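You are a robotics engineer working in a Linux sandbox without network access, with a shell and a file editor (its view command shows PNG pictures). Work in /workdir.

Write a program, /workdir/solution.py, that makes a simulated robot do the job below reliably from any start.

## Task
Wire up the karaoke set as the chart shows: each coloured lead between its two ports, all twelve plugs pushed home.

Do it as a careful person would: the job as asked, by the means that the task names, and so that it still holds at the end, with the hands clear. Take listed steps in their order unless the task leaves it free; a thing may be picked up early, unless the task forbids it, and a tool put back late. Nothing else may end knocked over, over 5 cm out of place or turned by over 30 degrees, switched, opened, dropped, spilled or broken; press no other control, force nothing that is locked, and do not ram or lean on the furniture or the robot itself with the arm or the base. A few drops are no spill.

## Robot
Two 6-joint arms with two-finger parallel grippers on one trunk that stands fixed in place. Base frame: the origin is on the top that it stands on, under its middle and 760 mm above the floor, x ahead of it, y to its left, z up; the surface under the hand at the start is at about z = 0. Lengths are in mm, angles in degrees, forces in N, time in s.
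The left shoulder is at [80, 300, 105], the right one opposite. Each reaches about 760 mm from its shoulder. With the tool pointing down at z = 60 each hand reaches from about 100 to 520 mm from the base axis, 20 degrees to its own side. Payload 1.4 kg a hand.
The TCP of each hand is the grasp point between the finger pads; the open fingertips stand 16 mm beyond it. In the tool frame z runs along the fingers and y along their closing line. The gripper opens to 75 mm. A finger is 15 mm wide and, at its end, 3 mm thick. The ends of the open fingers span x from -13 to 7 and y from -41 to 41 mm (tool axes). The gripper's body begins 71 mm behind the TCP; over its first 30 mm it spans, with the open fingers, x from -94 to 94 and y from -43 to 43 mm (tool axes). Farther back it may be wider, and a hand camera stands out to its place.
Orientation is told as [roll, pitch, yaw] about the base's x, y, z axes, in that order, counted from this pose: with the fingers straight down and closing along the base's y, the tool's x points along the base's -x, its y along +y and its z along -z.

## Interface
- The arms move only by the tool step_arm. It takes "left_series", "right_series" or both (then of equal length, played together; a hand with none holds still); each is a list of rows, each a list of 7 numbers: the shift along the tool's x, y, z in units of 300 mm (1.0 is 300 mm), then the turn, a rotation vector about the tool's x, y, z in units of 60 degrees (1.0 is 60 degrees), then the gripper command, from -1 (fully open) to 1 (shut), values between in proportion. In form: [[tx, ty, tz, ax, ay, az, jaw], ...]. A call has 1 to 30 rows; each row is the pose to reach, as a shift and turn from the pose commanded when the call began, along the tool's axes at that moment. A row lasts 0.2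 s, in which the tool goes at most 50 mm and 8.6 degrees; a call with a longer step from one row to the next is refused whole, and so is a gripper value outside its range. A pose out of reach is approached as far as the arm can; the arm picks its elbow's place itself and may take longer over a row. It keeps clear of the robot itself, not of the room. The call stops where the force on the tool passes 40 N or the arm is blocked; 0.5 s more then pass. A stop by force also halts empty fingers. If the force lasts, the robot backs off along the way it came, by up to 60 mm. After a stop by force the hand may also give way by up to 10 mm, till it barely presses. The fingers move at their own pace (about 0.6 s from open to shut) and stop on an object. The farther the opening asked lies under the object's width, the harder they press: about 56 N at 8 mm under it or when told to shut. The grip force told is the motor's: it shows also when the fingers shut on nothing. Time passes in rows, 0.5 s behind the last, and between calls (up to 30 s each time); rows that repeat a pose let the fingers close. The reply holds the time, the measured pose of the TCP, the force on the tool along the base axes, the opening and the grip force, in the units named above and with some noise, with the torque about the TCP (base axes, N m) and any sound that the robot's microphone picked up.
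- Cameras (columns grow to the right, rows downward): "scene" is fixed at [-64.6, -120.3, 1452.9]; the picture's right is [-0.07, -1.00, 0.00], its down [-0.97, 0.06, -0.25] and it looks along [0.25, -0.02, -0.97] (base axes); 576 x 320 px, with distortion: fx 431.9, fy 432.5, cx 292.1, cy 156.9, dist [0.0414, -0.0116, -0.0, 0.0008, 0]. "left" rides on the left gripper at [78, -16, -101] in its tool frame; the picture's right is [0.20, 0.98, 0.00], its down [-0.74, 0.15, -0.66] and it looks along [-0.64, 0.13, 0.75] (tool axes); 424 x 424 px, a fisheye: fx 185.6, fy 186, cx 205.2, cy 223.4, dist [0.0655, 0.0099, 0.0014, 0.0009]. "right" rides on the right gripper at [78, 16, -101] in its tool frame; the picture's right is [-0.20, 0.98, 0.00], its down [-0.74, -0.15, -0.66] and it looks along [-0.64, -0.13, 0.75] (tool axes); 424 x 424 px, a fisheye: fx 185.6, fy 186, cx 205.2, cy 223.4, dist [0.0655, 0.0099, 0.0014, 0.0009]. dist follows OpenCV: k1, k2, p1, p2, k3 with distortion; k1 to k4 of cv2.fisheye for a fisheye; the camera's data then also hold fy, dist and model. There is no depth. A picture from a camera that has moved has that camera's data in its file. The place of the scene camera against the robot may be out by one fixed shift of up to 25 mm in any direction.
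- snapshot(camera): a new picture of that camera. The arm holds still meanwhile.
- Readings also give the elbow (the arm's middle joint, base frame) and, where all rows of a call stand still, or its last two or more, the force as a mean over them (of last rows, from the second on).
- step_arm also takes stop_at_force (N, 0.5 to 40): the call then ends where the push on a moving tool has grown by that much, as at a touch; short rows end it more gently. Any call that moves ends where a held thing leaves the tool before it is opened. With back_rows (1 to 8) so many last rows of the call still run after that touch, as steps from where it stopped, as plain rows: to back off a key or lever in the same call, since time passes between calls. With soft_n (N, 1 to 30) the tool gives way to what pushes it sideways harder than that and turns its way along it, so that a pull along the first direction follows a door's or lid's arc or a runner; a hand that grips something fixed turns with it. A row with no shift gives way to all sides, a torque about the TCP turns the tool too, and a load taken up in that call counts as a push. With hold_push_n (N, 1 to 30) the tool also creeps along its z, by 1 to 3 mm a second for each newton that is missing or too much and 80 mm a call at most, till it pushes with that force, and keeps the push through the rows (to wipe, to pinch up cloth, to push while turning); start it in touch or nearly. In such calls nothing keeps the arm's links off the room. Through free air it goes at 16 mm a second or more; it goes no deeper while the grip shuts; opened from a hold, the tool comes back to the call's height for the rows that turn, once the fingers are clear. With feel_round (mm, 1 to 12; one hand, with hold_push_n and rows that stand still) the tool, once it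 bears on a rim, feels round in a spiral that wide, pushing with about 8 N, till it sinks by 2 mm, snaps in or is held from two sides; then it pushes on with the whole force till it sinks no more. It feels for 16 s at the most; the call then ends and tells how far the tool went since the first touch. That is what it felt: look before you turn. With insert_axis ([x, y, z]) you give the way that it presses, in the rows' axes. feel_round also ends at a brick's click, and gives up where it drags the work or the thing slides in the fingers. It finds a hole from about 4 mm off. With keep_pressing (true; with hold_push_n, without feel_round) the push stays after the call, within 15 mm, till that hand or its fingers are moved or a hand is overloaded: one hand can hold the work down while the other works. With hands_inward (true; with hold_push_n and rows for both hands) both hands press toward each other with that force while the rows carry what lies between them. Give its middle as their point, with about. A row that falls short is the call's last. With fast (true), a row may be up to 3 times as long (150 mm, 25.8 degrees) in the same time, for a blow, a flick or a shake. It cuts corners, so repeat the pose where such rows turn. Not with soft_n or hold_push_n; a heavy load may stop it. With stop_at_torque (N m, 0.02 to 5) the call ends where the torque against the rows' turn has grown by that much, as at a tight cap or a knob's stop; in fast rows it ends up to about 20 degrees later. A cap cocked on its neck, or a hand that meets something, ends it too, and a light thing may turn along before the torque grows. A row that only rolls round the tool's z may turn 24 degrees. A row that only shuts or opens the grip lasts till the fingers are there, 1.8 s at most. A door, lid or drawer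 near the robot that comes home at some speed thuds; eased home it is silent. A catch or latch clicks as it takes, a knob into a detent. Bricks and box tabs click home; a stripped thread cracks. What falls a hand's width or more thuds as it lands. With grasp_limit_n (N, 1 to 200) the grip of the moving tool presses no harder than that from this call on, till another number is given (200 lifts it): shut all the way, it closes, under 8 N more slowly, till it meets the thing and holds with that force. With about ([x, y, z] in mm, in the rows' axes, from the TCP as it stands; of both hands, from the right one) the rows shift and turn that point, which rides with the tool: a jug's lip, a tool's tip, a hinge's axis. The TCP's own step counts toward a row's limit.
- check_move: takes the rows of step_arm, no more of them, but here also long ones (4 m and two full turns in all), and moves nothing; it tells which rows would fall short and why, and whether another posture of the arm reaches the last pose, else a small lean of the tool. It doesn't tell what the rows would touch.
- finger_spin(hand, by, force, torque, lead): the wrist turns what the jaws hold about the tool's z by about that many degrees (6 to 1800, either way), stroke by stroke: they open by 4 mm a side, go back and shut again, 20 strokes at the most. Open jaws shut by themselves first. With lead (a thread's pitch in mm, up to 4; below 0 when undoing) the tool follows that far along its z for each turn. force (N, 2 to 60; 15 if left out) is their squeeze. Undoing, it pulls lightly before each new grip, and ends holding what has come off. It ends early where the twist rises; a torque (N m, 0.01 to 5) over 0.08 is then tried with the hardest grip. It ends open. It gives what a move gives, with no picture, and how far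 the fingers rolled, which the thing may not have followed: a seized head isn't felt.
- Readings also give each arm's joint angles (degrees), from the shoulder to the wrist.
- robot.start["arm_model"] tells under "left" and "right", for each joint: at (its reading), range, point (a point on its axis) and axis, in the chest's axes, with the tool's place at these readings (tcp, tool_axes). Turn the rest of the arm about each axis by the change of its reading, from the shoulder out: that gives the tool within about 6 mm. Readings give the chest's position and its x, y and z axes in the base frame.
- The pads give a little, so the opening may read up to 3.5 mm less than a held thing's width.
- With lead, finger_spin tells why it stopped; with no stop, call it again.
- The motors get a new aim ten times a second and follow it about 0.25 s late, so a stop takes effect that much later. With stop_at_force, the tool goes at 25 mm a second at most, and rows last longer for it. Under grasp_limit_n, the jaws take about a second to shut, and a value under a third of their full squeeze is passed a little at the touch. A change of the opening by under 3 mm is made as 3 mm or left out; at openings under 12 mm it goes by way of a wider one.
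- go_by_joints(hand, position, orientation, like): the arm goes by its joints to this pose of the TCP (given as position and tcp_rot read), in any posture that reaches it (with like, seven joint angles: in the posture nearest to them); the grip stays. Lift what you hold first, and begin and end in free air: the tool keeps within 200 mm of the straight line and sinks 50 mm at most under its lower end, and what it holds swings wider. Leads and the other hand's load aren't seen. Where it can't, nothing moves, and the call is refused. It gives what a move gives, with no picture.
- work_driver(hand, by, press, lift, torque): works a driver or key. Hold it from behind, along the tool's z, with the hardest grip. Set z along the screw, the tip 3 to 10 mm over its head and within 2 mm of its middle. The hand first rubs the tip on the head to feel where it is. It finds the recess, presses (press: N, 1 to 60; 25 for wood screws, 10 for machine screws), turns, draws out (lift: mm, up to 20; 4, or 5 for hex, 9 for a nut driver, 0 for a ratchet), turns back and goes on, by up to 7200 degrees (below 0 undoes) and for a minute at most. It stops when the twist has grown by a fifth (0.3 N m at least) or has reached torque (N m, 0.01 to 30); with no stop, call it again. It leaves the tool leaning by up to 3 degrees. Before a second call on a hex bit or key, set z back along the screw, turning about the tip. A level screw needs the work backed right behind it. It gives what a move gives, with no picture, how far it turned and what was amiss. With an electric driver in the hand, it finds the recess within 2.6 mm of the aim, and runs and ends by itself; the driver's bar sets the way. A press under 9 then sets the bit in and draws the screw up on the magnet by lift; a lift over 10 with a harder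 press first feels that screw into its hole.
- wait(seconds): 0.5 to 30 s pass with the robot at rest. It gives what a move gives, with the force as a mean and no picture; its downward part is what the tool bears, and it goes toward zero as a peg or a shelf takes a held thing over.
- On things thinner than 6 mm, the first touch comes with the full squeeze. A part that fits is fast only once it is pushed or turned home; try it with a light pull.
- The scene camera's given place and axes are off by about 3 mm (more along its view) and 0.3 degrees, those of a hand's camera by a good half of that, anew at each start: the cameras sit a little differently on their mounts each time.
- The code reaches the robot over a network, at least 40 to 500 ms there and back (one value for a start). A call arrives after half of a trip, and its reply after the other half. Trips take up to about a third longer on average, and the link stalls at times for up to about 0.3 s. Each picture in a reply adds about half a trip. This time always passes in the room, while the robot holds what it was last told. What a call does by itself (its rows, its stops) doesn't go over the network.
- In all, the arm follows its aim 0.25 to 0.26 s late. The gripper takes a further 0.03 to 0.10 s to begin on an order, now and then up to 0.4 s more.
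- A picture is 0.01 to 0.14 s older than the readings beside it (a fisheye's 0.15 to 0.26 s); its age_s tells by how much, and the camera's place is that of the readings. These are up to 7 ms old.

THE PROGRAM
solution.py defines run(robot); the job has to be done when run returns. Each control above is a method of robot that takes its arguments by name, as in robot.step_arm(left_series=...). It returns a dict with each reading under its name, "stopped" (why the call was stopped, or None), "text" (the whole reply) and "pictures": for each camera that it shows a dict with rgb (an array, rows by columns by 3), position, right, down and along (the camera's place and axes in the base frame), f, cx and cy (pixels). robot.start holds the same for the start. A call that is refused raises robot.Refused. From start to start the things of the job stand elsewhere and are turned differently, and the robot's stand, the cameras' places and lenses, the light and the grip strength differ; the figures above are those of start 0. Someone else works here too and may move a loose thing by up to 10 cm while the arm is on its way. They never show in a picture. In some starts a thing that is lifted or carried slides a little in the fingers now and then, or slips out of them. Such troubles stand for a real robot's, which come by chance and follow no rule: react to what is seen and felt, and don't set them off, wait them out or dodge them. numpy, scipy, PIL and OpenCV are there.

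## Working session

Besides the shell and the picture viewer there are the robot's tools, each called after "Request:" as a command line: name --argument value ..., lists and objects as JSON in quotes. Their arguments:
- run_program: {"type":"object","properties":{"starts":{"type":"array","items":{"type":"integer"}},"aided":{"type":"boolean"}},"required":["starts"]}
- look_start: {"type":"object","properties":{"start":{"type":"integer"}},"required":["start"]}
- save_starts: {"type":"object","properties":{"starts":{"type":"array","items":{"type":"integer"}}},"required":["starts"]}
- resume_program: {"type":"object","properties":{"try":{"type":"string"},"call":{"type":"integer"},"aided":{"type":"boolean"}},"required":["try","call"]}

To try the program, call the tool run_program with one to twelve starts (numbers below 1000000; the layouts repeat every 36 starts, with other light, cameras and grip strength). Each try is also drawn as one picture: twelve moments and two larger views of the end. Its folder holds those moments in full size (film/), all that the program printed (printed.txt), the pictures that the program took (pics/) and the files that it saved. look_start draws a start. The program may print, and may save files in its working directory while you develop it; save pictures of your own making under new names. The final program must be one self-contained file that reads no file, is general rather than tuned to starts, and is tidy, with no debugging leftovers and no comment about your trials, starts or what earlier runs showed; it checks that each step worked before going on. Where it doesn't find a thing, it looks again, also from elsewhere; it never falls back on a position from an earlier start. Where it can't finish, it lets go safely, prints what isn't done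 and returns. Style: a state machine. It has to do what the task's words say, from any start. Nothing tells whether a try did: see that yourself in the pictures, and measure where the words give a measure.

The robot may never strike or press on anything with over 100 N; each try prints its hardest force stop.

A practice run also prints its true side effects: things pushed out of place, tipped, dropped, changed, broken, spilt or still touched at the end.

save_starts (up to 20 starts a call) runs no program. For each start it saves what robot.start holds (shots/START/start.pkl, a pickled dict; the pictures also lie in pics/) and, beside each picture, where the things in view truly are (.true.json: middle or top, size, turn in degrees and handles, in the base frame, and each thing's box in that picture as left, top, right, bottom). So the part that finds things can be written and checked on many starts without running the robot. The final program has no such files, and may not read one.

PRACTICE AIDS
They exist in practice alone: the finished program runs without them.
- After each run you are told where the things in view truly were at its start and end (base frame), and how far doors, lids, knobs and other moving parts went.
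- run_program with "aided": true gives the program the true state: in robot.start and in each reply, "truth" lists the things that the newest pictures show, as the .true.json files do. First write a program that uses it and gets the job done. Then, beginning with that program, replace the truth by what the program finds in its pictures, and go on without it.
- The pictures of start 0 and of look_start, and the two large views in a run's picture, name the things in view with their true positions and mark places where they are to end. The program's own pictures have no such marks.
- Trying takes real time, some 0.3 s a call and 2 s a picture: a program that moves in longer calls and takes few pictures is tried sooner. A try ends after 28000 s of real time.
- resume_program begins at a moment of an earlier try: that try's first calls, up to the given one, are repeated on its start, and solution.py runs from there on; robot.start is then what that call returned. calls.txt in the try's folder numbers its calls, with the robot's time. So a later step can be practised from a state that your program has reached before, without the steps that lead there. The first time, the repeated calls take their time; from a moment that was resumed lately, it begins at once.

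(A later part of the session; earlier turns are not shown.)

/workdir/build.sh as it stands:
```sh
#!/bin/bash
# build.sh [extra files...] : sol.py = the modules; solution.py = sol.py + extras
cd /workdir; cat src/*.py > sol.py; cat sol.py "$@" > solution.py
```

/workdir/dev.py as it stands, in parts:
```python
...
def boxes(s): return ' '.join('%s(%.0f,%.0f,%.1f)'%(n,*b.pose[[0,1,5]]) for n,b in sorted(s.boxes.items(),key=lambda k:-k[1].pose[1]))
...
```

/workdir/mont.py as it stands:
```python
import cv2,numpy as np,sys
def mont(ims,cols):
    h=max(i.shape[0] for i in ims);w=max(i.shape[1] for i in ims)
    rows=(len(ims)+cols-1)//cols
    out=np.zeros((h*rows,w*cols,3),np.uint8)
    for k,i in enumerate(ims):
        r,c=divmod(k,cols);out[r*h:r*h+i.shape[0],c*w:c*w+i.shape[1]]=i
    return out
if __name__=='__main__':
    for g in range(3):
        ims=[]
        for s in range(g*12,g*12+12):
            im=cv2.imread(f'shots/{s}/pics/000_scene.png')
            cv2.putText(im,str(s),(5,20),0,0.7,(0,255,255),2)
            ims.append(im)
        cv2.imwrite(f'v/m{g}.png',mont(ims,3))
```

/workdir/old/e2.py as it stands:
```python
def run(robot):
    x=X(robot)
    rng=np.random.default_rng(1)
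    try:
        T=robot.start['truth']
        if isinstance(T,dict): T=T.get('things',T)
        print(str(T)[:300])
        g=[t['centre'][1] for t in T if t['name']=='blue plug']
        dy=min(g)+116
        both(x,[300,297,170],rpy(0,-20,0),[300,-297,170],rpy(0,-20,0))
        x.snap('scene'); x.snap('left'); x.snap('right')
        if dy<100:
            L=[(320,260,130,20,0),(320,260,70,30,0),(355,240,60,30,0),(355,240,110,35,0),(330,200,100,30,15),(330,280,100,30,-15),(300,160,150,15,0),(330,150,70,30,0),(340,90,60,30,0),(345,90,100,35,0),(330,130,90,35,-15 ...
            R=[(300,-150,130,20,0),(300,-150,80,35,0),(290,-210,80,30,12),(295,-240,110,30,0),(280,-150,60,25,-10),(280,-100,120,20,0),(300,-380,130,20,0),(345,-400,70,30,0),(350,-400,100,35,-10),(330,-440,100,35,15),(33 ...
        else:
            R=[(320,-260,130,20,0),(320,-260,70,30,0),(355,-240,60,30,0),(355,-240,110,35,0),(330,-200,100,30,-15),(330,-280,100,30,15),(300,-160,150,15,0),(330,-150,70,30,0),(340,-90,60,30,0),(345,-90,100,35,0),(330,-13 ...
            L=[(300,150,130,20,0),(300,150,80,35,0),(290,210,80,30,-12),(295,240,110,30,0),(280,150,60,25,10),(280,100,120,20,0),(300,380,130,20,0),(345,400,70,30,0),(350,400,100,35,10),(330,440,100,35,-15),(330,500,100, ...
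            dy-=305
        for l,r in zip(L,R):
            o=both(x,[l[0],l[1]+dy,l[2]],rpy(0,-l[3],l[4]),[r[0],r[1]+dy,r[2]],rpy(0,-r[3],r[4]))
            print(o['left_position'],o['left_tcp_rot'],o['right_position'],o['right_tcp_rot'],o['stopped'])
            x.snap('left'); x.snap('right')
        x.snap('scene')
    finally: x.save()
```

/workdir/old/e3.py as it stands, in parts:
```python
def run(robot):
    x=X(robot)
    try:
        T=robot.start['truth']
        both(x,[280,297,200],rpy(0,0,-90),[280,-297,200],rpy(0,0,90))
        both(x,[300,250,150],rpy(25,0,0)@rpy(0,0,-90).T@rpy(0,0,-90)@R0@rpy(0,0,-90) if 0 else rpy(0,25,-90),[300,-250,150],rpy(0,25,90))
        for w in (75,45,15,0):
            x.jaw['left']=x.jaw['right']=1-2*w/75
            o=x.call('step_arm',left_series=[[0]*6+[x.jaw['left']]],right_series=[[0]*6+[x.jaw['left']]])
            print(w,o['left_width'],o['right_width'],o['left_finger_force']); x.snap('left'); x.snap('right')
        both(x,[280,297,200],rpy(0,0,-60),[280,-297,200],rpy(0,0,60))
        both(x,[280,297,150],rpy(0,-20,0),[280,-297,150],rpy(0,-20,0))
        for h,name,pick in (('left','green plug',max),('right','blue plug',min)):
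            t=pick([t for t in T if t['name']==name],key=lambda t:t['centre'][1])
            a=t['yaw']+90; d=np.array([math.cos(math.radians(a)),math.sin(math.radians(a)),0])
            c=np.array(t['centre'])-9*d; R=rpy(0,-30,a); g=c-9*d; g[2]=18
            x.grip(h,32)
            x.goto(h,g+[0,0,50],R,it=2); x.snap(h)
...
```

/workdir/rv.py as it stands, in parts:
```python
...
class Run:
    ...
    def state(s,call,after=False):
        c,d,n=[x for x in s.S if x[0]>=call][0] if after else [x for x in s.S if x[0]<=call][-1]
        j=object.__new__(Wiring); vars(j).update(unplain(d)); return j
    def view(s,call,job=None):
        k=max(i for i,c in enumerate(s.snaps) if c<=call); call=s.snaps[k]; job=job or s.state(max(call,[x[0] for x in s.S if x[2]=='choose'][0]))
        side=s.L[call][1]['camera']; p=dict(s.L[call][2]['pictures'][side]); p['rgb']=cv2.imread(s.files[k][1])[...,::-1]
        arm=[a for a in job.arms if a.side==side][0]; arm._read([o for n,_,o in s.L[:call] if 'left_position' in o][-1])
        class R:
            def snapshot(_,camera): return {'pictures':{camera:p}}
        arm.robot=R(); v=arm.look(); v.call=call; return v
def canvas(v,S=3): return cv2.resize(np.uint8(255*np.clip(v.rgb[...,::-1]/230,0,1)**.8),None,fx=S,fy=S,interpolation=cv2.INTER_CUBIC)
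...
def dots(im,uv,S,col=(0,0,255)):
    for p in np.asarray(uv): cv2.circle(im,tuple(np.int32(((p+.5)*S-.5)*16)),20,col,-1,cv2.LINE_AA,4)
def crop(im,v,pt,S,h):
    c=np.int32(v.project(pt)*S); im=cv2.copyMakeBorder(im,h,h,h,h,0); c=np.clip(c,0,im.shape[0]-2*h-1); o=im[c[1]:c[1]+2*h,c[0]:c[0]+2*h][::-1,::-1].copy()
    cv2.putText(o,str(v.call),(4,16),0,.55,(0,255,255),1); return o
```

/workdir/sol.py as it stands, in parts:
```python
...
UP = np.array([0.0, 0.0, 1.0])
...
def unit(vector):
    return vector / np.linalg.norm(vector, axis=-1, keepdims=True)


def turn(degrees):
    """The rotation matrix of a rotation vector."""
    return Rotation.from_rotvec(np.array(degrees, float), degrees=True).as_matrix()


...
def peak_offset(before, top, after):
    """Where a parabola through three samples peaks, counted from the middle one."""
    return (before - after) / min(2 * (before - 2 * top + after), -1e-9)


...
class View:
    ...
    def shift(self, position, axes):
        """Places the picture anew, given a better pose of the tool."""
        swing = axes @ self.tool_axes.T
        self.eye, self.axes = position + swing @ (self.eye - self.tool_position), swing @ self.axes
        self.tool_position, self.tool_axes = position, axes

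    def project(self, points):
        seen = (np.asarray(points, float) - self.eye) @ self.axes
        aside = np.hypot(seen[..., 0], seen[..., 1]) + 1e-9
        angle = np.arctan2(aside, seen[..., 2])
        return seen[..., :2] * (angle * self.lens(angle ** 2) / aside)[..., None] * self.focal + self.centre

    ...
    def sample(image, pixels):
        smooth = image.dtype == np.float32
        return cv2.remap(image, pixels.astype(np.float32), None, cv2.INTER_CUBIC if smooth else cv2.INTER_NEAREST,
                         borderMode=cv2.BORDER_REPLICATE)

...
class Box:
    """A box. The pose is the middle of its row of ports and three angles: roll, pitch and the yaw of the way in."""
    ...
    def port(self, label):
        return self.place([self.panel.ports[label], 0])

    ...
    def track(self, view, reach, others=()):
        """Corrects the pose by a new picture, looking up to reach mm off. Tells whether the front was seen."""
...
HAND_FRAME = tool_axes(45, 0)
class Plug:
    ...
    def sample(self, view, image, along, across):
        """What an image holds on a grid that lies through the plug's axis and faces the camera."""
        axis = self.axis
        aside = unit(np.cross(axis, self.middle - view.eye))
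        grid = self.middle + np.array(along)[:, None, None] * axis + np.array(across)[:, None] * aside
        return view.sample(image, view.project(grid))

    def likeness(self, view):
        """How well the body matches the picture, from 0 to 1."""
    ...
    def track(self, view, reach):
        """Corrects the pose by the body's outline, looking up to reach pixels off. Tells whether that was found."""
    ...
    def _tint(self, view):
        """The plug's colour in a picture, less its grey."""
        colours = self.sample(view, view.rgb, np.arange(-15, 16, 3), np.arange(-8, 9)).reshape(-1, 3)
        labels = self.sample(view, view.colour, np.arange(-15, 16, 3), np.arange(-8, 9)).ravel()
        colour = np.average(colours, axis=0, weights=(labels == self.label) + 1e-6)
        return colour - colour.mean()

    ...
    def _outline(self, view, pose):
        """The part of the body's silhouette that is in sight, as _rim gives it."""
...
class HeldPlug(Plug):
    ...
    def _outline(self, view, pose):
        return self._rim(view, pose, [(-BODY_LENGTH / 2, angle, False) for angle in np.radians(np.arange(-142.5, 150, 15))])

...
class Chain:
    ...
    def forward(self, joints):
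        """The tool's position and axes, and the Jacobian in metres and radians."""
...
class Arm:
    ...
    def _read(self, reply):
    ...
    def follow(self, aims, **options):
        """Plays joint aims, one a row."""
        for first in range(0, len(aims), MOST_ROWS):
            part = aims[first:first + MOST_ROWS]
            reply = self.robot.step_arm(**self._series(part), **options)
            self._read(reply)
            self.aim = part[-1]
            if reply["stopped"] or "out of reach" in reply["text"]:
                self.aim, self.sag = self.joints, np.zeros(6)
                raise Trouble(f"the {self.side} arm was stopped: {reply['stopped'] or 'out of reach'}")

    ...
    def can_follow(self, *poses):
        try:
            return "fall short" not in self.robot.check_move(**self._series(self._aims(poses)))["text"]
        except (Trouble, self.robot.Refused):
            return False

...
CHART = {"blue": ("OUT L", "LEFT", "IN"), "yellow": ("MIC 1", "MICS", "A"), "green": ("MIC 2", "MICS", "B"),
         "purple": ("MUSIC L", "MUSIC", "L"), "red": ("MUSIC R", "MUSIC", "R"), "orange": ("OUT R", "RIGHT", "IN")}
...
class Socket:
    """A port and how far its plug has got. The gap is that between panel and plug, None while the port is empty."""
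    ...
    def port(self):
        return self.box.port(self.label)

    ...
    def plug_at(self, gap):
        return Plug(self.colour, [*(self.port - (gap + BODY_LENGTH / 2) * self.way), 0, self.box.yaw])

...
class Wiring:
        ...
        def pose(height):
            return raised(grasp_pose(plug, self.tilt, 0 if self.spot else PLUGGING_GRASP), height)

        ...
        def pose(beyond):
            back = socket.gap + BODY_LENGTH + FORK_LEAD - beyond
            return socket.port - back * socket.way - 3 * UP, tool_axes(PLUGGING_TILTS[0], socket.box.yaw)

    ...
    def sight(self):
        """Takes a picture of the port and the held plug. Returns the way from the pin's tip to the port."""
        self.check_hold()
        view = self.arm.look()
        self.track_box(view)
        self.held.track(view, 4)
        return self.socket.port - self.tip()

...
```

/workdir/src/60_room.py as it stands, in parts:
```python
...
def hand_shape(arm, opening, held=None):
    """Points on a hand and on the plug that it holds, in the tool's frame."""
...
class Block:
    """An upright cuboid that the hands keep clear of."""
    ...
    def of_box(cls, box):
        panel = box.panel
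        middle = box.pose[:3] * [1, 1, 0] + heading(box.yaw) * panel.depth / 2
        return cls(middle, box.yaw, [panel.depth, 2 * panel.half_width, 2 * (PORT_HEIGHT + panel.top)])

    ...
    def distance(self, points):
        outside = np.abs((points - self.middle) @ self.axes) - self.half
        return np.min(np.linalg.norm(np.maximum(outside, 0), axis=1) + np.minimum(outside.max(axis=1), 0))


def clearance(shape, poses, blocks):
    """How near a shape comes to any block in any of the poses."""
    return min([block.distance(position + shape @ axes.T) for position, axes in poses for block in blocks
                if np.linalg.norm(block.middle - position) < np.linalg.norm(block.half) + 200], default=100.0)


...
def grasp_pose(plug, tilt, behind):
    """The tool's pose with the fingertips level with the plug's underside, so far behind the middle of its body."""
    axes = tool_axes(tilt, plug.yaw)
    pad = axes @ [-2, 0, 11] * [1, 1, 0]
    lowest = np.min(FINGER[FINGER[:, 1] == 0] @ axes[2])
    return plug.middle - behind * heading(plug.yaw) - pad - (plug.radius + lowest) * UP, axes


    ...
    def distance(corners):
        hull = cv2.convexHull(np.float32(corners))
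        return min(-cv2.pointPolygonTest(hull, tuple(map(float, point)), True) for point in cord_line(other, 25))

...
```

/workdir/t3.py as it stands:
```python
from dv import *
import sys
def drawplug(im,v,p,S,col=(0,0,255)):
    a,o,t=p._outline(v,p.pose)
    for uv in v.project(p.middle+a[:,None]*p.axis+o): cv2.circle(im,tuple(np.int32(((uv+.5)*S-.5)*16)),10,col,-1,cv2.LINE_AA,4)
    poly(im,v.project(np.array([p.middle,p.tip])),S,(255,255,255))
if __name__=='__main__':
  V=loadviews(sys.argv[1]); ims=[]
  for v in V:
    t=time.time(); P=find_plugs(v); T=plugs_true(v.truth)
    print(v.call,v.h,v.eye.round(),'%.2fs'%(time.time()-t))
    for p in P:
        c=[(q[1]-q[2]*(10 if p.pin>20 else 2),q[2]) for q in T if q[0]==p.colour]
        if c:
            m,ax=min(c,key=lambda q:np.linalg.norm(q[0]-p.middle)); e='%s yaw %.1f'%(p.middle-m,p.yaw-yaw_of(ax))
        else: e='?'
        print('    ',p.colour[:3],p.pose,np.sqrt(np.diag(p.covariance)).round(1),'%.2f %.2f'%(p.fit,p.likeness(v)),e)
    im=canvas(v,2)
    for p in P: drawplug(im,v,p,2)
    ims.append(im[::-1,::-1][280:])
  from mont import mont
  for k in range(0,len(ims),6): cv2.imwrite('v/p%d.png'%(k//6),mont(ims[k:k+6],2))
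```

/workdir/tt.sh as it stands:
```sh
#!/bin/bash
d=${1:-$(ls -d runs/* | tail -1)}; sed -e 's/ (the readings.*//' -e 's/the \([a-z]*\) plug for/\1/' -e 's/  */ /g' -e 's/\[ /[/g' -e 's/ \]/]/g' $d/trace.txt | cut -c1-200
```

View /workdir/v/a.png

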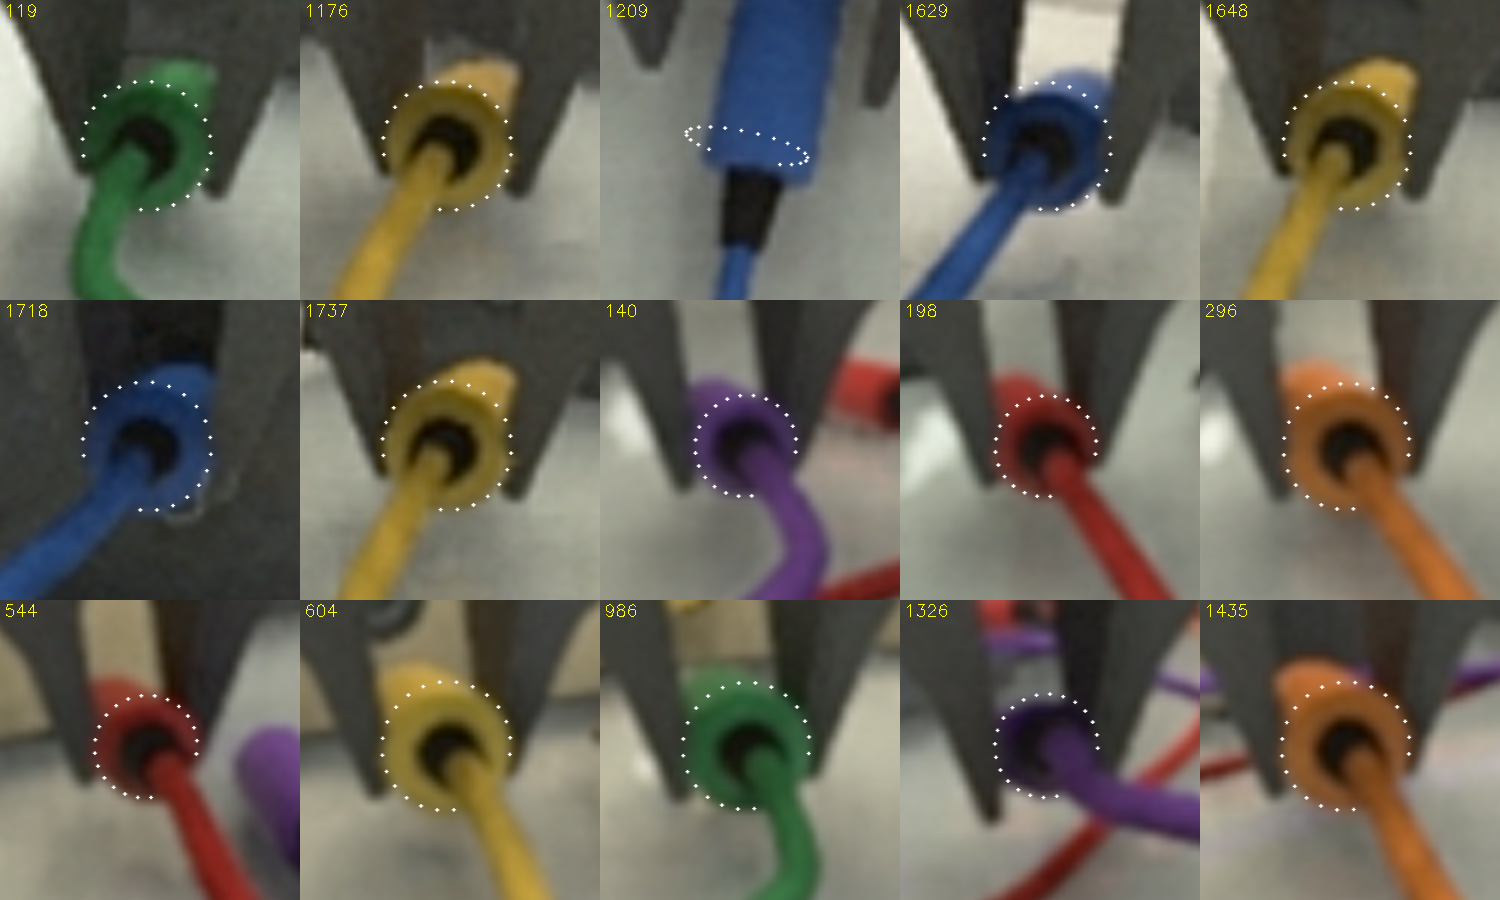

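```bash
cd /workdir && cat > q.py <<'E'
from rv import *
R=Run('032')
def pitch(h,v):
    rear=h.middle-16*h.axis; front=rear+[32,0,0]
    ups=np.arange(0,14,0.25); side=np.array([-1.5,0,1.5])
    grid=front+ups[None,:,None]*UP+side[:,None,None]*np.array([0,1,0]); grid[...,2]-=3
    tint=h._tint(v); vivid=(v.sample(v.rgb,v.project(grid))@tint/(tint@tint)).mean(axis=0)
    f=-np.gradient(vivid); b=1+int(np.argmax(f[1:-1])); top=ups[b]+.25*peak_offset(*f[b-1:b+2])-3
    return np.degrees((top-h.radius)/32), f[b]*4
S=[(c,n) for c,d,n in R.S]
for k,(c,n) in enumerate(S):
    if n=='enter':
        e=S[k+1][0]; j=R.state(c); after=R.state(e); out=[]
        for cc in [S[k-1][0]]+[x for x in R.snaps if c<=x<=e][:7]+[e]:
            v=R.view(cc,j); j.held.track(v,4); v.shift(np.zeros(3),HAND_FRAME); out.append(pitch(j.held,v))
        print(c,j.arm.side,j.held.colour,'z %.1f'%j.held.pose[2],'after',after.held.pose[3:],np.array(out)[:,0],'%.2f'%np.min(np.array(out)[:,1]))
for c in (119,1176,1629,1648,1718,1737):
    j=R.state(c); v=R.view(c,j); v.shift(np.zeros(3),HAND_FRAME); print(c,j.held.colour,np.array(pitch(j.held,v)))
E
python3 q.py
```

```text
146 right purple z -10.7 after [-4.5  0. ] [-4.2 -2.9 -2.7 -2.9 -3.2 -3.1 -3.2 -2.8 -4.1] 0.33
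204 right red z -11.5 after [-2.2 -0.2] [-3.1 -1.4 -1.4 -1.1 -1.1 -1.2 -0.9 -1.1 -1.3] 0.40
302 right orange z -10.2 after [-1.9 -0.2] [-2.3 -0.9 -1.6 -1.1 -1.2 -1.3 -1.5 -1.4 -1.2] 0.34
550 right red z -11.3 after [-2.4  0.3] [-3.1 -2.5 -2.7 -2.  -2.2 -2.9 -3.1 -2.2 -1.1] 0.26
610 right yellow z -9.8 after [-3.  -0.2] [-3.7 -3.3 -3.1 -3.1 -3.3 -1.6 -3.6 -2.4 -1.6] 0.34
992 right green z -10.2 after [-1.8 -0.1] [-3.9 -3.2 -1.3 -1.4 -1.5 -2.  -1.2 -1.1 -1.1] 0.35
1332 right purple z -7.0 after [-10.5  -0.5] [ 9.1 -9.6 -8.9 -8.  -6.9 -7.8 -8.  -7.8 -7.8] 0.08
1441 right orange z -9.8 after [-2.6 -0.3] [-1.9 -3.  -1.8 -1.7 -1.4 -3.  -3.  -2.2 -3.4] 0.42
1809 right blue z -10.1 after [2.6 1.6] [1.7 1.8 3.4 2.3 3.  1.9 2.4 3.3 3. ] 0.33
119 green [-3.   0.6]
1176 yellow [-2.5  0.7]
1629 blue [-4.3  0.9]
1648 yellow [-1.8  0.9]
1718 blue [-2.7  0.6]
1737 yellow [-3.5  0.7]
```

```bash
cd /workdir && cat > q.py <<'E'
from rv import *
R=Run('032'); ims=[]
for c in (185,247,283,363,451,591,653,1033,1113,1399,1486,1494):
    j=R.state(c,True); v=R.view(c,j); s=j.socket; S=4; im=canvas(v,S); s.box.track(v,4)
    trials=[s.plug_at(g) for g in np.arange(0,30,2)]; h=max(trials,key=lambda t:t.likeness(v)); lk=h.likeness(v)
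    h.covariance=np.diag([4,1.5,.3,1,2])**2; ok=h.track(v,4)
    a,o,t=h._outline(v,h.pose); dots(im,v.project(h.middle+a[:,None]*h.axis+o),S,(255,255,255)); ims.append(crop(im,v,h.middle,S,150))
    print(c,s,'%.2f'%lk,ok,getattr(h,'fit',None),(s.port-h.middle)@s.way-16)
cv2.imwrite('v/a.png',mont(ims,4))
E
python3 q.py
```

```text
185 the purple plug for MUSIC L 1.00 True 0.9 1.3059718297059604
247 the red plug for MUSIC R 0.88 False 0.6333333333333333 0.0
283 the red plug for MUSIC R 0.75 False 0.6666666666666666 2.1316282072803006e-14
363 the orange plug for RIGHT IN 0.75 False 0.5666666666666667 2.1316282072803006e-14
451 the orange plug for RIGHT IN 0.65 False 0.5333333333333333 10.000000000000032
591 the red plug for MIXER MUSIC R 0.75 True 0.7333333333333333 -3.0833565807016754
653 the yellow plug for MIXER MIC 1 0.75 False 0.5333333333333333 1.4210854715202004e-14
1033 the green plug for MIXER MIC 2 1.00 True 0.96875 8.891646880525208
1113 the green plug for MIXER MIC 2 0.75 True 0.7333333333333333 -0.5197471475740087
1399 the purple plug for MIXER MUSIC L 0.82 True 0.7666666666666667 -0.4460454232015252
1486 the orange plug for MIXER OUT R 0.75 False 0.5666666666666667 -1.7763568394002505e-15
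1494 the orange plug for MIXER OUT R 0.75 False 0.5666666666666667 -5.329070518200751e-15
```

View /workdir/v/a.png

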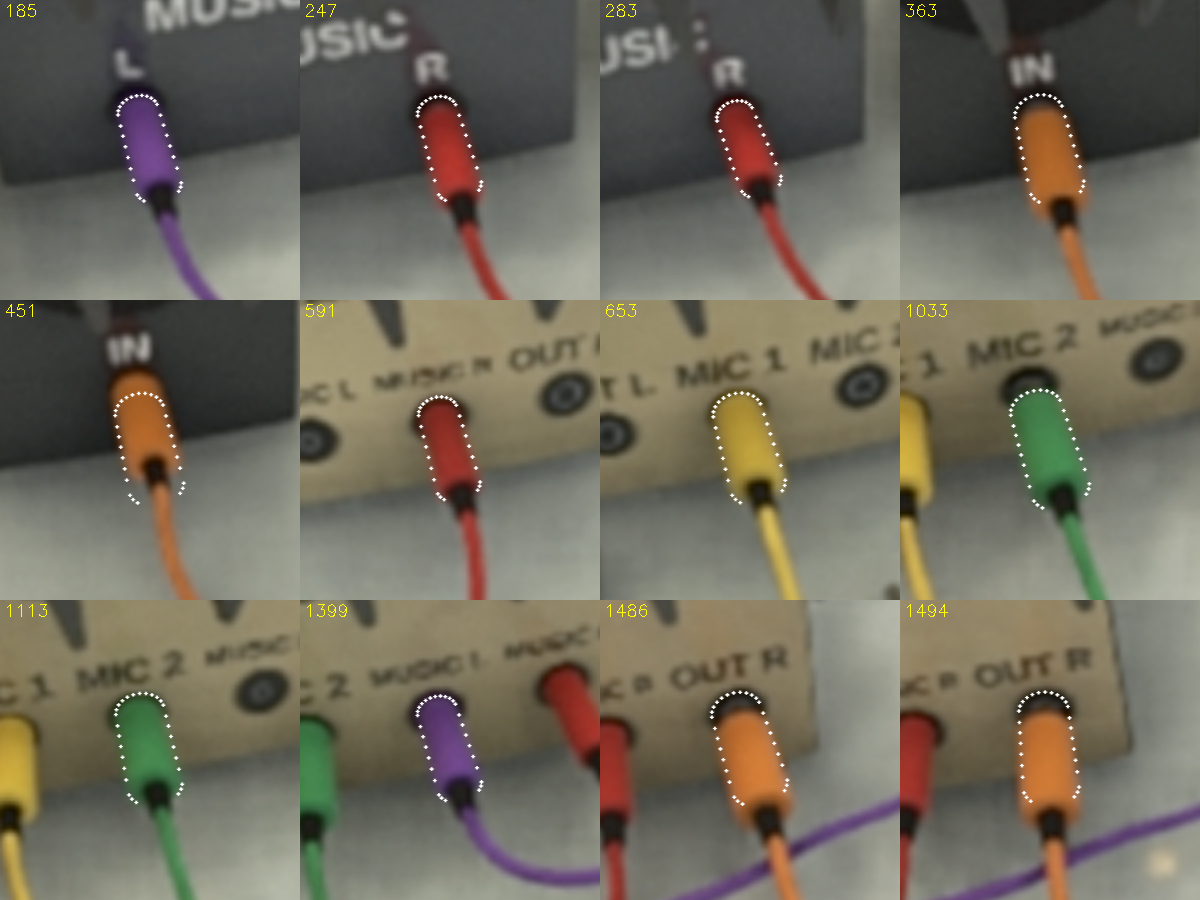

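```bash
cd /workdir && cat > q.py <<'E'
from rv import *
R=Run('032')
def gap(s,v):
    h=s.plug_at(0); sight=v.eye-s.port; near=unit(sight-(sight@s.way)*s.way); side=np.cross(near,s.way)
    st=np.arange(-6,h.pin+2,.25); ang=np.radians([-20,0,20])
    grid=s.port-st[None,:,None]*s.way+h.radius*(np.cos(ang)[:,None]*near+np.sin(ang)[:,None]*side)[:,None]
    tint=h._tint(v); vivid=(v.sample(v.rgb,v.project(grid))@tint/(tint@tint)).mean(axis=0)
    f=np.gradient(vivid); b=1+int(np.argmax(f[1:-1])); return st[b]+.25*peak_offset(*f[b-1:b+2]), f[b]*4
S=[(c,n) for c,d,n in R.S]; out={}
for k,(c,n) in enumerate(S):
    if n=='verify' and (c<700 or c>1000):
        e=S[k+1][0]; j=R.state(e); cc=[x for x in R.snaps if c<x<=e][-1]; v=R.view(cc,j); 
        for s in j.sockets:
            if s.box is j.socket.box and s.gap is not None and np.linalg.norm(s.port-j.socket.port)<90:
                g,f=gap(s,v); out.setdefault(str(s),[]).append('%d:%.1f%s%s'%(cc,g,'' if s is j.socket else "'",'' if f>.2 else '(%.2f)'%f))
for k in out: print(k,' '.join(out[k][:22]))
E
python3 q.py; grep -n "snap \|snap$" runs/032_start0/trace.txt | cut -c1-60
```

```text
the purple plug for MUSIC L 185:2.3'(0.14) 251:1.5'(0.15) 267:1.7'(0.16)
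the red plug for MUSIC R 251:4.4(0.15) 267:2.9(0.14)
the orange plug for RIGHT IN 347:9.7 371:6.5(0.19) 395:7.0 411:7.2 435:3.1(0.15) 459:0.8(0.14) 483:-1.2(0.15) 507:-1.4(0.15)
the yellow plug for MIXER MIC 1 661:1.1(0.12) 685:-0.8(0.11) 709:0.0(0.11) 1033:0.3'(0.11) 1049:0.7'(0.11) 1065:-0.2'(0.11) 1081:0.7'(0.12) 1097:0.8'(0.11) 1113:-0.8'(0.11) 1852:-0.4'(0.11) 1868:-0.0'(0.09) 1884:-0.4'(0.10) 1900:28.0'(0.08) 1912:0.0'(0.11) 1928:1.2'(0.10) 1944:0.5'(0.11) 1960:-0.8'(0.11)
the green plug for MIXER MIC 2 1033:8.7(0.19) 1049:8.6(0.17) 1065:5.6(0.15) 1081:4.7(0.16) 1097:4.7(0.15) 1113:0.2(0.14) 1852:2.1'(0.13) 1868:1.7'(0.13) 1884:1.5'(0.13) 1900:1.8'(0.13) 1912:1.9'(0.14) 1928:1.5'(0.14) 1944:1.0'(0.12) 1960:2.2'(0.13)
the red plug for MIXER MUSIC R 1033:-0.1'(0.14) 1049:0.1'(0.11) 1065:1.1'(0.11) 1081:-0.7'(0.11) 1097:-0.5'(0.12) 1113:0.1'(0.11) 1399:0.4'(0.12) 1494:0.1'(0.13) 1518:0.9'(0.12) 1542:0.2'(0.13) 1566:0.7'(0.13) 1590:0.3'(0.12) 1614:-0.1'(0.12)
the purple plug for MIXER MUSIC L 1399:-1.8' 1494:-0.3' 1518:-1.3' 1542:-0.5' 1566:-1.1' 1590:-1.8' 1614:-1.9'
the orange plug for MIXER OUT R 1494:9.9(0.19) 1518:8.4(0.19) 1542:7.4(0.18) 1566:4.5(0.15) 1590:0.5(0.13) 1614:1.2(0.11)
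the blue plug for MIXER OUT L 1852:11.4 1868:9.5(0.20) 1884:8.3(0.18) 1900:9.7(0.14) 1912:8.9(0.19) 1928:9.5(0.18) 1944:7.3(0.17) 1960:7.4(0.17)
129: 445    ! None snap []
175: 583    ! None snap []
203: 645    ! None snap []
398:1391    ! None snap []
453:1576    ! None snap []
```

```bash
cd /workdir && ./tt.sh runs/032_start0 | awk '$1>=1615 && $1<=1815' | grep -v "measure\|VERIFY" | cut -c1-150; cat > q.py <<'E'
from rv import *
R=Run('032'); ims=[]
for c in (1135+4,1186,1209,1230,1715,1718,1741,1625):
    v=R.view(c); im=canvas(v,1)[::-1,::-1].copy(); cv2.putText(im,str(v.call),(4,16),0,.55,(0,255,255),1); ims.append(im)
cv2.imwrite('v/a.png',mont(ims,4))
for i in range(1204,1220):
    n,k,o=R.L[i]
    if n=='step_arm': print(i,o['left_position'],o['left_tcp_rot'],o['left_wrist_force'],o['left_joint angles'],o['left_width'],len(k['left_series']))
E
python3 q.py
```

```text
1616 LOCATE blue LEFT IN left
1620 PICK blue LEFT IN left tilt 46 [328.7 306.8 6.7 -1.4 -2.7] spot None
1626 down [0.8 0.1 0.7] f [-2.7 0. 0.7]
1629 TROUBLE blue LEFT IN does not show between the fingers
1629 RECOVER blue LEFT IN left
1629 LAY_DOWN blue LEFT IN left
1633 down [2.4 0.2 0.5] f [0. -0.4 0.1]
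1635 LOCATE yellow MICS A left
1639 PICK yellow MICS A left tilt 46 [292.5 219.5 6.3 -1.9 1.8] spot None
1645 down [0.2 -0.9 1.1] f [-0.4 1.2 1.6]
1648 TROUBLE yellow MICS A does not show between the fingers
1648 RECOVER yellow MICS A left
1648 LAY_DOWN yellow MICS A left
1652 down [2.7 -2. 1.2] f [0.5 -0.1 0.6]
1654 LOCATE green MICS B left
1698 TROUBLE no free place for green MICS B
1698 RECOVER green MICS B left
1699 LOCATE blue LEFT IN left
1703 PICK blue LEFT IN left tilt 46 [330.8 306.6 6.7 -1.5 -3.5] spot None
1709 down [2. 0. 1.4] f [-2.1 -0.7 1.3]
1712 CARRY blue LEFT IN left
1718 TROUBLE lost sight of LEFT
1718 RECOVER blue LEFT IN left
1718 LAY_DOWN blue LEFT IN left
1722 down [2.1 -0.9 1.7] f [-0.1 -0.2 0.5]
1724 LOCATE yellow MICS A left
1728 PICK yellow MICS A left tilt 46 [295.5 218.2 5.8 -3.6 1.] spot None
1734 down [2.4 -0.6 1.1] f [-2.1 -0.4 0.7]
1737 TROUBLE yellow MICS A does not show between the fingers
1737 RECOVER yellow MICS A left
1737 LAY_DOWN yellow MICS A left
1741 down [1.5 -1.5 1.2] f [0.3 0.4 -0.1]
1743 LOCATE green MICS B left
1787 TROUBLE no free place for green MICS B
1787 RECOVER green MICS B left
1790 LOCATE blue MIXER OUT L right
1794 PICK blue MIXER OUT L right tilt 42 [244.2 -116.6 6.1 -1.8 3.5] spot None
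1800 down [0.8 0.1 2.3] f [-2.2 -1.9 3.7]
1803 CARRY blue MIXER OUT L right
1809 gap 12.0 side 0.1 up -26.9 F box [487.7 -137.7 28.2 -11.6] held [-1.3 -9.8 2.8 0.] 0.85 f [-0.1 0.7 1.2]
1809 ENTER blue MIXER OUT L right
1811 gap 4.2 side 2.6 up -1.9 F box [486.9 -136.4 28.2 -11.6] held [-1.3 -9.9 2.8 0.] 0.80 f [-1.4 -1.6 -0.6]
1813 gap 4.7 side 1.2 up 2.5 F box [486.8 -135.6 28.3 -11.5] held [-1. -10. 2.8 0.] 0.70 f [0. -0.4 -0.3]
1815 gap 2.6 side -0.0 up -1.8 F box [486.5 -135.4 28.3 -11.3] held [-0.9 -10.1 2.8 0.] 0.85 f [-1.4 -1.9 -1.]
1206 [213.3, 323.2, 56.2] [-0.4, 14.0, 1.0] [-1.5, -0.7, -0.2] [-6.3, 0.0, 0.0, 124.7, 69.2, 90.8, -5.1] 25.3 24
1208 [214.0, 325.8, 28.4] [0.2, 13.6, 1.0] [0.2, 0.6, 0.2] [-6.4, 2.5, 0.0, 129.0, 62.1, 91.5, -5.3] 25.3 17
1210 [213.7, 325.2, 17.0] [0.4, 13.9, 1.3] [2.4, 0.4, 5.8] [-6.3, 4.0, 0.0, 130.4, 59.4, 91.6, -4.8] 25.3 18
1211 [214.0, 324.9, 17.0] [0.5, 13.9, 1.4] [0.9, 1.0, 5.9] [-6.1, 4.0, 0.0, 130.4, 59.3, 91.6, -4.6] 13.6 1
1212 [210.6, 324.2, 22.3] [0.4, 14.4, 1.3] [-0.7, 1.0, -0.9] [-6.1, 3.3, 0.0, 130.1, 61.0, 91.6, -4.6] 13.6 3
1214 [310.0, 308.4, 60.8] [0.2, 13.6, -1.1] [2.0, 0.3, 0.5] [-1.1, 19.2, 0.0, 100.8, 73.6, 90.8, -2.1] 13.6 11
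1216 [309.9, 307.2, 60.8] [0.2, 13.6, -1.1] [0.4, 3.2, 0.6] [-0.8, 19.2, 0.0, 100.7, 73.6, 90.7, -1.9] 13.6 7
1217 [327.3, 309.7, 41.1] [0.4, 7.9, -0.6] [-0.4, 0.8, 0.7] [-1.3, 18.9, 0.0, 103.8, 65.2, 90.7, -1.9] 13.6 18
1218 [326.5, 309.7, 41.1] [0.4, 8.1, -0.6] [-0.8, 0.0, 0.2] [-1.3, 18.9, 0.0, 103.8, 65.3, 90.7, -1.9] 24.6 1
1219 [324.8, 309.5, 55.3] [0.4, 8.8, -0.6] [-0.2, 0.6, -1.7] [-1.3, 18.2, 0.0, 101.6, 69.0, 90.7, -1.9] 24.6 3
```

View /workdir/v/a.png

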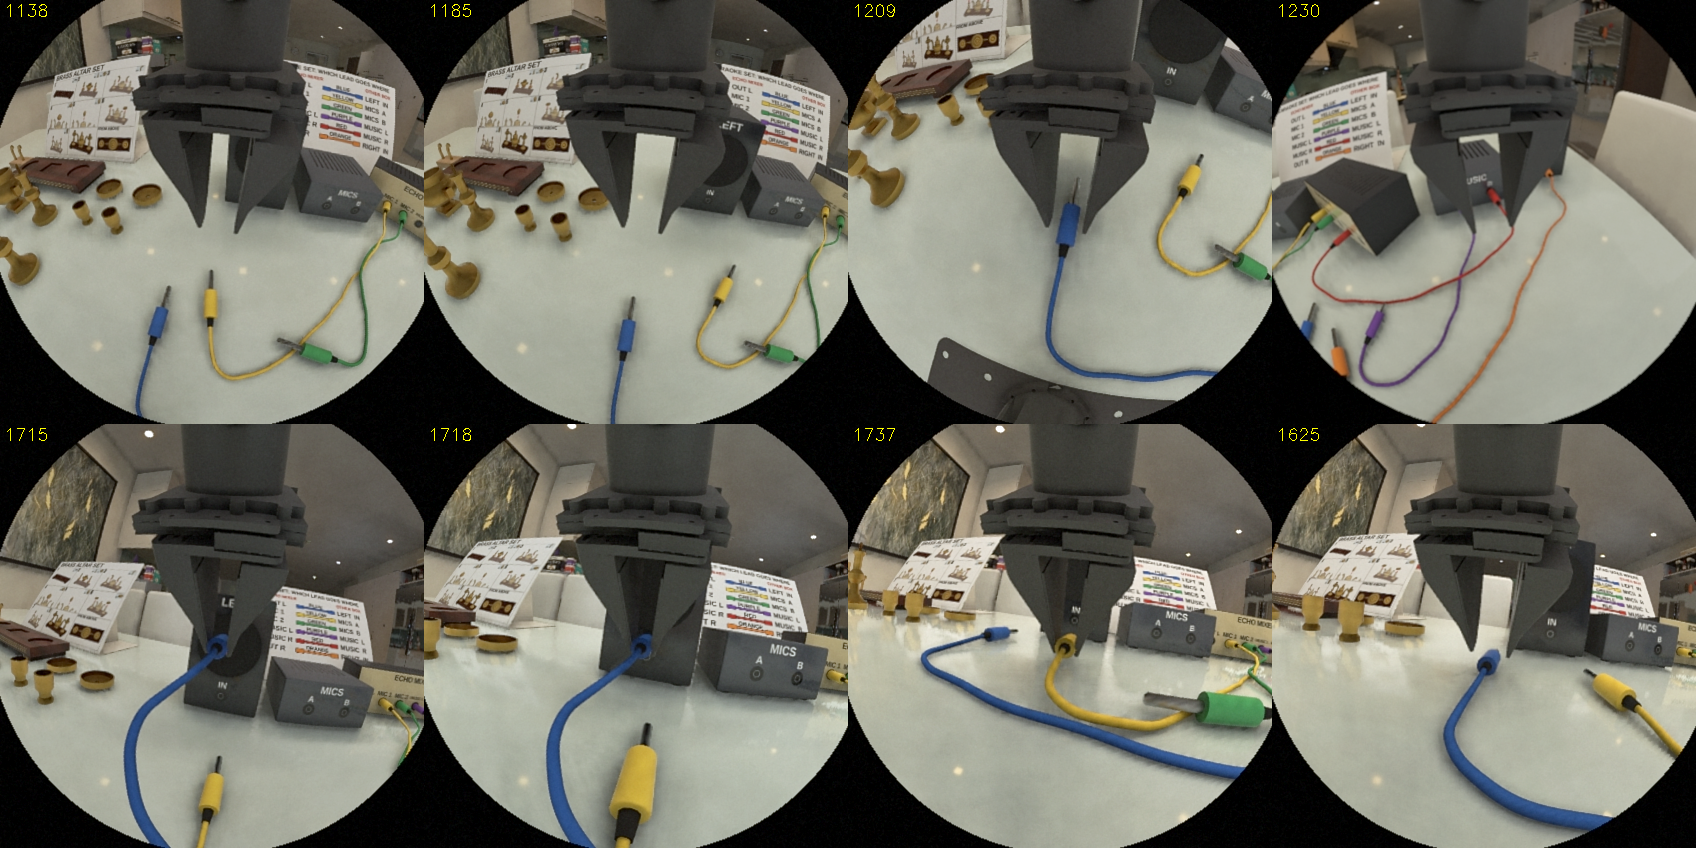

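```bash
cd /workdir && cat > q.py <<'E'
from rv import *
R=Run('032')
j=R.state(1212); a=j.arm; print(a.sag,a.chain.limits.T)
p,ax,_=a.as_read.forward(a.aim); print(p)
for i in (1214,1216):
    n,k,o=R.L[i]
    for r in k['left_series']: print(i,p+ax@np.array(r[:3])*300,np.array(r[3:6])*60)
    print(o['clock'],R.L[i-2][2]['clock'],o['text'].split('\n')[-2:], o['left_moment'])
    a._read(o); p,ax,_=a.as_read.forward(a.joints)
print(R.L[1213][2]['text'][:600])
print({n:b.pose for n,b in j.boxes.items()})
E
python3 q.py
```

```text
[-0.5  0.5 -0.2 -0.2  0.1 -0.1] [[-148.  -88.    2.  -88.    2. -118.]
 [ 173.  118.  175.   88.  178.  118.]]
[213.6 326.9  23.5]
1214 [235.2 328.3  32.6] [-0.   0.1 -0. ]
1214 [256.8 329.6  41.6] [-0.1  0.2 -0.1]
1214 [278.4 331.   50.7] [-0.1  0.3 -0.2]
1214 [300.1 332.3  59.8] [-0.2  0.4 -0.2]
1214 [300.1 332.3  59.8] [-0.2  0.4 -0.2]
1214 [306.  317.1  59.8] [-0.5  0.2  1.7]
1214 [312.  301.9  59.7] [-0.8 -0.1  3.6]
1214 [312.  301.9  59.7] [-0.8 -0.1  3.6]
1214 [312.  301.9  57. ] [-0.8 -0.1  3.6]
1214 [312.  301.9  57. ] [-0.8 -0.1  3.6]
1214 [312.  301.9  57. ] [-0.8 -0.1  3.6]
2209.0 2206.2 ['stops so far: 6, the hardest at 151 N', 'stopped in row 9 (left hand): the arm was blocked; the commanded pose is now the measured one'] [0.0, 0.02, 0.03]
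1216 [310.  308.4  61.9] [-0. -0. -0.]
1216 [310.  308.4  61.9] [-0. -0.  0.]
1216 [310.6 299.6  61.9] [-0.2  0.3  1.4]
1216 [310.6 299.6  61.9] [-0.2  0.3  1.4]
1216 [310.5 299.6  59.2] [-0.2  0.3  1.4]
1216 [310.5 299.6  59.2] [-0.2  0.3  1.4]
1216 [310.5 299.6  59.2] [-0.2  0.3  1.4]
2211.7 2209.0 ['chest axes: [[1.0, 0.0, 0.0], [0.0, 1.0, 0.0], [0.0, 0.0, 1.0]]', 'stops so far: 6, the hardest at 151 N'] [-0.03, 0.04, -0.02]
every row is in reach
{'MICS': array([439.4,  73. ,  27.9,  -0.3,  -0.2,  -0.1]), 'LEFT': array([451.5, 234.3,  17.9,  -3.2,   1.9,  -2.7]), 'MIXER': array([ 442.4, -108.9,   29. ,   -0.3,   -0.2,  -38.2]), 'RIGHT': array([ 521.5, -540.7,   26.3,    0.4,   -1.2,   -1.4]), 'MUSIC': array([ 453.4, -371.9,   29.2,   -0.4,   -1. ,    7.1])}
```

```bash
cd /workdir && cat > q.py <<'E'
from rv import *
R=Run('032')
j=R.state(1212); c=j.arm.as_read
print((c.pivots-c.position)@c.axes); print(c.hinges@c.axes); print(c.rest)
ims=[]
for f in sorted(glob.glob('runs/032_start0/film/*'))[:12]: print(f,cv2.imread(f).shape) if f.endswith('png') else 0
E
python3 q.py | head -16; ls runs/031_start18/ runs/029_start1 runs/029_start1/pics | head -60 | tr '\n' ' '
```

```text
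[[ 244.8    3.2   65.6]
 [ 225.1    2.8   24.5]
 [ 208.2    1.6 -239. ]
 [ -44.    -0.2 -240.3]
 [ -83.5   -0.2 -166.3]
 [ -44.     0.  -131. ]]
[[-0.  0.  1.]
 [-0.  1. -0.]
 [-0.  1. -0.]
 [-0.  1. -0.]
 [-1. -0.  0.]
 [ 0.  0. -1.]]
[ 0.5  4.1 99.8 76.5 89.8  0.4]
runs/032_start0/film/00_0s.png (400, 640, 3)
runs/032_start0/film/01_81s.png (400, 640, 3)
runs/032_start0/film/02_144s.png (400, 640, 3)
runs/029_start1: calls.txt film film.png log.pkl pics printed.txt solution.py  runs/029_start1/pics: 000_left.json 000_left.png 000_right.json 000_right.png 000_scene.json 000_scene.png  runs/031_start18/: calls.txt film film.png pics printed.txt solution.py 
```

```bash
cd /workdir && cat t9.py | head -30; head -c 600 runs/030_start29/printed.txt; cat t10.py | head -20
```

```text
from t3 import *
import json,glob,re
def truth0(s):
    P=set()
    for f in glob.glob(f'shots/{s%36}/pics/*.true.json'):
        for q in plugs_true(list(json.load(open(f)).values())[1]): P.add((q[0],*(q[1]-q[2]*(2 if q[0] in SMALL_PLUGS else 10)),yaw_of(q[2])))
    return P
class Replay:
    def __init__(s,run): s.L=pickle.load(open(f'runs/{run}/log.pkl','rb')); s.start=s.L[0][2]
    def views(s,arms):
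        for k,(n,a,o) in enumerate(s.L[1:],1):
            if n in('step_arm','go_by_joints','wait'):
                for arm in arms: arm._read(o)
            if n=='snapshot' and a['camera']!='scene':
                s.snapshot=lambda camera:o; v=[x for x in arms if x.side==a['camera']][0].look(); v.call=k; v.truth=o.get('truth'); yield v
if __name__=='__main__':
  for run in sys.argv[1:]:
    r=Replay(run); arms=[Arm(r,'left'),Arm(r,'right')]; V=list(r.views(arms)); S=[(v,b) for v in V for b in find_boxes(v,list(PANELS))]
    B=calibrate(arms,S); T=truth0(int(run.split('start')[1])); E=[]
    print(run,' '.join('%d:%s'%(v.call,b.name) for v,b in S))
    for v in V:
        v.shift(*v.arm.chain.forward(v.joints)[:2])
        for p in find_plugs(v):
            c=[np.array(t[1:]) for t in T if t[0]==p.colour]
            if c:
                e=p.pose[[0,1,2,4]]-min(c,key=lambda t:np.linalg.norm(t[:3]-p.middle))
                if np.linalg.norm(e[:3])>25: print('  false',v.call,p.colour,p.pose,p.fit)
                else: E.append([*e,p.pose[3],p.fit,v.arm.outward,p.middle[1]])
    E=np.array(E)
    for o in (1,-1): print('  ',o,(E[:,6]==o).sum(),'mean',E[E[:,6]==o,:6].mean(0),'sd',E[E[:,6]==o,:6].std(0),'minfit',E[:,5].min().round(2))
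23 [-0.   0.2 -0.9 -3.4  1.3 -2. ] [-0.1  0.3 -1.3 -4.3 -1.2 -0.4]
LEFT(455,238,-0.1)x2 MICS(437,83,0.9)x8 MIXER(368,-143,-0.6)x7 MUSIC(541,-275,-11.4)x2 RIGHT(479,-518,-12.9)x4
from t9 import *
import sol
from mont import mont
ims=[];A=[]
for run in sys.argv[1:]:
    r=Replay(run); arms=[Arm(r,'left'),Arm(r,'right')]; V=list(r.views(arms))
    f=f'runs/{run}/chains.pkl'
    try: C=pickle.load(open(f,'rb'))
    except Exception:
        calibrate(arms,[(v,b) for v in V for b in find_boxes(v,list(PANELS))]); C=[a.chain for a in arms]; pickle.dump(C,open(f,'wb'))
    for a,c in zip(arms,C): a.chain=c
    T=truth0(int(run.split('start')[1])); E=[]
    for v in V:
        v.shift(*v.arm.chain.forward(v.joints)[:2])
        for p in find_plugs(v):
            c=[np.array(t[1:]) for t in T if t[0]==p.colour]
            if not c: continue
            e=p.pose[[0,1,2,4]]-min(c,key=lambda t:np.linalg.norm(t[:3]-p.middle))
            if np.linalg.norm(e[:3])>25 and p.colour!='yellow': continue
            if np.linalg.norm(e[:3])>25 or abs(e[3])>15:
```

```bash
cd /workdir && sed -i 's/^HAND_BODY = .*/HAND_BODY = np.vstack([cuboid((-94, -43, -100), (2, 43, -56)), cuboid((-74, -35, -135), (-14, 35, -100)),\n                       cuboid((-122, -35, -270), (-10, 35, -135))])/' src/60_room.py && ./build.sh dev.py && cat > q.py <<'E'
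from rv import *
import re
class A: outward=-1
for f in sorted(glob.glob('runs/030_start*/printed.txt'),key=lambda f:int(re.findall(r'start(\d+)',f)[0])):
    B={n:Box(n,[float(x),float(y),30,0,0,float(a)]) for n,x,y,a in re.findall(r'(\w+)\((-?\d+),(-?\d+),(-?[\d.]+)\)',open(f).read())}
    print(f[9:-12],' '.join('%s%s'%(n,b.pose[[0,1,5]]) for n,b in B.items()))
    for colour,(m,o,l) in CHART.items():
      for n,lab in ((o,l),('MIXER',m)):
        s=Socket(colour,B[n],lab); A.outward=1 if s.port[1]>0 else -1; blocks=[Block.of_box(b) for b in B.values() if b is not s.box]; row=[]
        for roll in (-60,-45,-30,-15,0,15,30,45,60):
            Rm=turn(s.way*roll); P=[]
            for g in (0,25,45):
                p,ax=grasp_pose(s.plug_at(g),46,8); P.append((s.port+Rm@(p-s.port),Rm@ax))
            row.append(clearance(hand_shape(A,13),P,blocks))
        line=min(b.distance(np.array([s.port-g*s.way for g in range(0,200,10)])) for b in blocks)
        if min(row[3:6])<12: print('    ',n,lab,'axis %.0f'%line,np.round(row))
E
python3 q.py
```

```text
start1 LEFT[440.  228.   -1.2] MICS[403.   73.   -1.9] MIXER[ 351.  -150.    -0.8] MUSIC[ 485.  -334.     4.6] RIGHT[ 440.  -540.    -7.8]
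     MICS B axis 70 [ 42.  46.  55.  48.  30.  10.  -9. -20. -38.]
     MUSIC L axis 31 [-54. -43. -31. -19.  -7.   7.  20.  13.  -3.]
start3 LEFT[425.  229.   -1.1] MICS[392.   72.   -0.7] MIXER[ 342.  -154.    -0.2] MUSIC[ 481.  -328.     2.7] RIGHT[ 425. -533.   -2.]
     MUSIC L axis 22 [-54. -48. -37. -29. -16.  -5.   8.   6.  -7.]
start7 LEFT[435.  536.    0.2] MICS[438.  376.    1.1] MIXER[354.  154.    0.7] MUSIC[513.   -3.   14.9] RIGHT[ 466.  -230.    -1.3]
     MICS A axis 76 [  8.   8.   8.   9.  34.  63.  35.   2. -20.]
     MICS B axis 67 [ 17.  24.  40.  37.  24.   5. -12. -28. -45.]
     MUSIC L axis 16 [-53. -48. -36. -27. -16.  -4.   8.  -0. -18.]
start10 LEFT[436.  232.   -0.5] MICS[414.   77.   -3.3] MIXER[ 347.  -151.     1.5] MUSIC[ 481.  -302.    -0.4] RIGHT[ 445.  -523.    -2.1]
     MUSIC L axis -3 [-55. -52. -44. -34. -26. -18. -13. -12. -11.]
     MUSIC R axis 57 [-50. -33. -18.  -3.  14.  28.  17.   8.  -1.]
start16 LEFT[429.  533.   -0.8] MICS[364.  373.    2.4] MIXER[350.  149.    0.2] MUSIC[436.  -78.    4.4] RIGHT[ 448.  -229.    -7.3]
start22 LEFT[438.  212.   -3.7] MICS[405.   61.   -1.8] MIXER[ 339.  -146.    -2.9] MUSIC[ 479.  -309.   -14.7] RIGHT[ 428.  -545.    -2.8]
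     MICS B axis 56 [ 35.  38.  44.  30.  13.  -2. -11. -27. -43.]
     MUSIC L axis -24 [-55. -54. -49. -43. -36. -31. -25. -21. -21.]
     MUSIC R axis 31 [-52. -41. -29. -19.  -7.   2.   7.  13.  21.]
start26 LEFT[427.  232.   -1.7] MICS[423.   72.   -1.2] MIXER[ 340.  -152.    -0.8] MUSIC[ 482.  -330.    10.6]
     MICS A axis 76 [  8.   8.   9.  10.  34.  64.  39.   5. -15.]
     MICS B axis 72 [ 17.  25.  41.  42.  29.  10.  -8. -26. -44.]
     MUSIC L axis 28 [-52. -42. -29. -19.  -6.   9.  17.  17.  18.]Traceback (most recent call last):
  File "/workdir/q.py", line 9, in <module>
    s=Socket(colour,B[n],lab); A.outward=1 if s.port[1]>0 else -1; blocks=[Block.of_box(b) for b in B.values() if b is not s.box]; row=[]
                    ~^^^
KeyError: 'RIGHT'
```

```bash
cd /workdir && cat > q.py <<'E'
from rv import *
R=Run('032')
j=R.state(1698); print(j.plug.pose,j.tilt,j.arm.side,j.in_the_way); a=j.arm
p,ax,_=a.as_read.forward(a.aim)
for i in list(range(1658,1664))+[1680,1697]:
    n,k,o=R.L[i]
    if n=='check_move':
        print(i,[ (p+ax@np.array(r[:3])*300).round() for r in k['left_series']][-1],o['text'][:330].replace('\n',' | '))
import collections
print(collections.Counter(('short' in o['text']) for n,k,o in R.L if n=='check_move'))
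E
python3 q.py
```

```text
[225.5 127.8   8.4   0.6  82.9] -15 left False
1658 [219. 125.  16.] every row is in reach
1659 [318.  77.  18.] every row is in reach
1660 [318.  65.  18.] every row is in reach
1661 [338.  66.  18.] every row is in reach
1662 [338.  54.  18.] every row is in reach
1663 [338.  41.  17.] every row is in reach
1680 [258. -34.  15.] every row is in reach
1697 [257.  75.  17.] every row is in reach
Counter({False: 395, True: 47})
```

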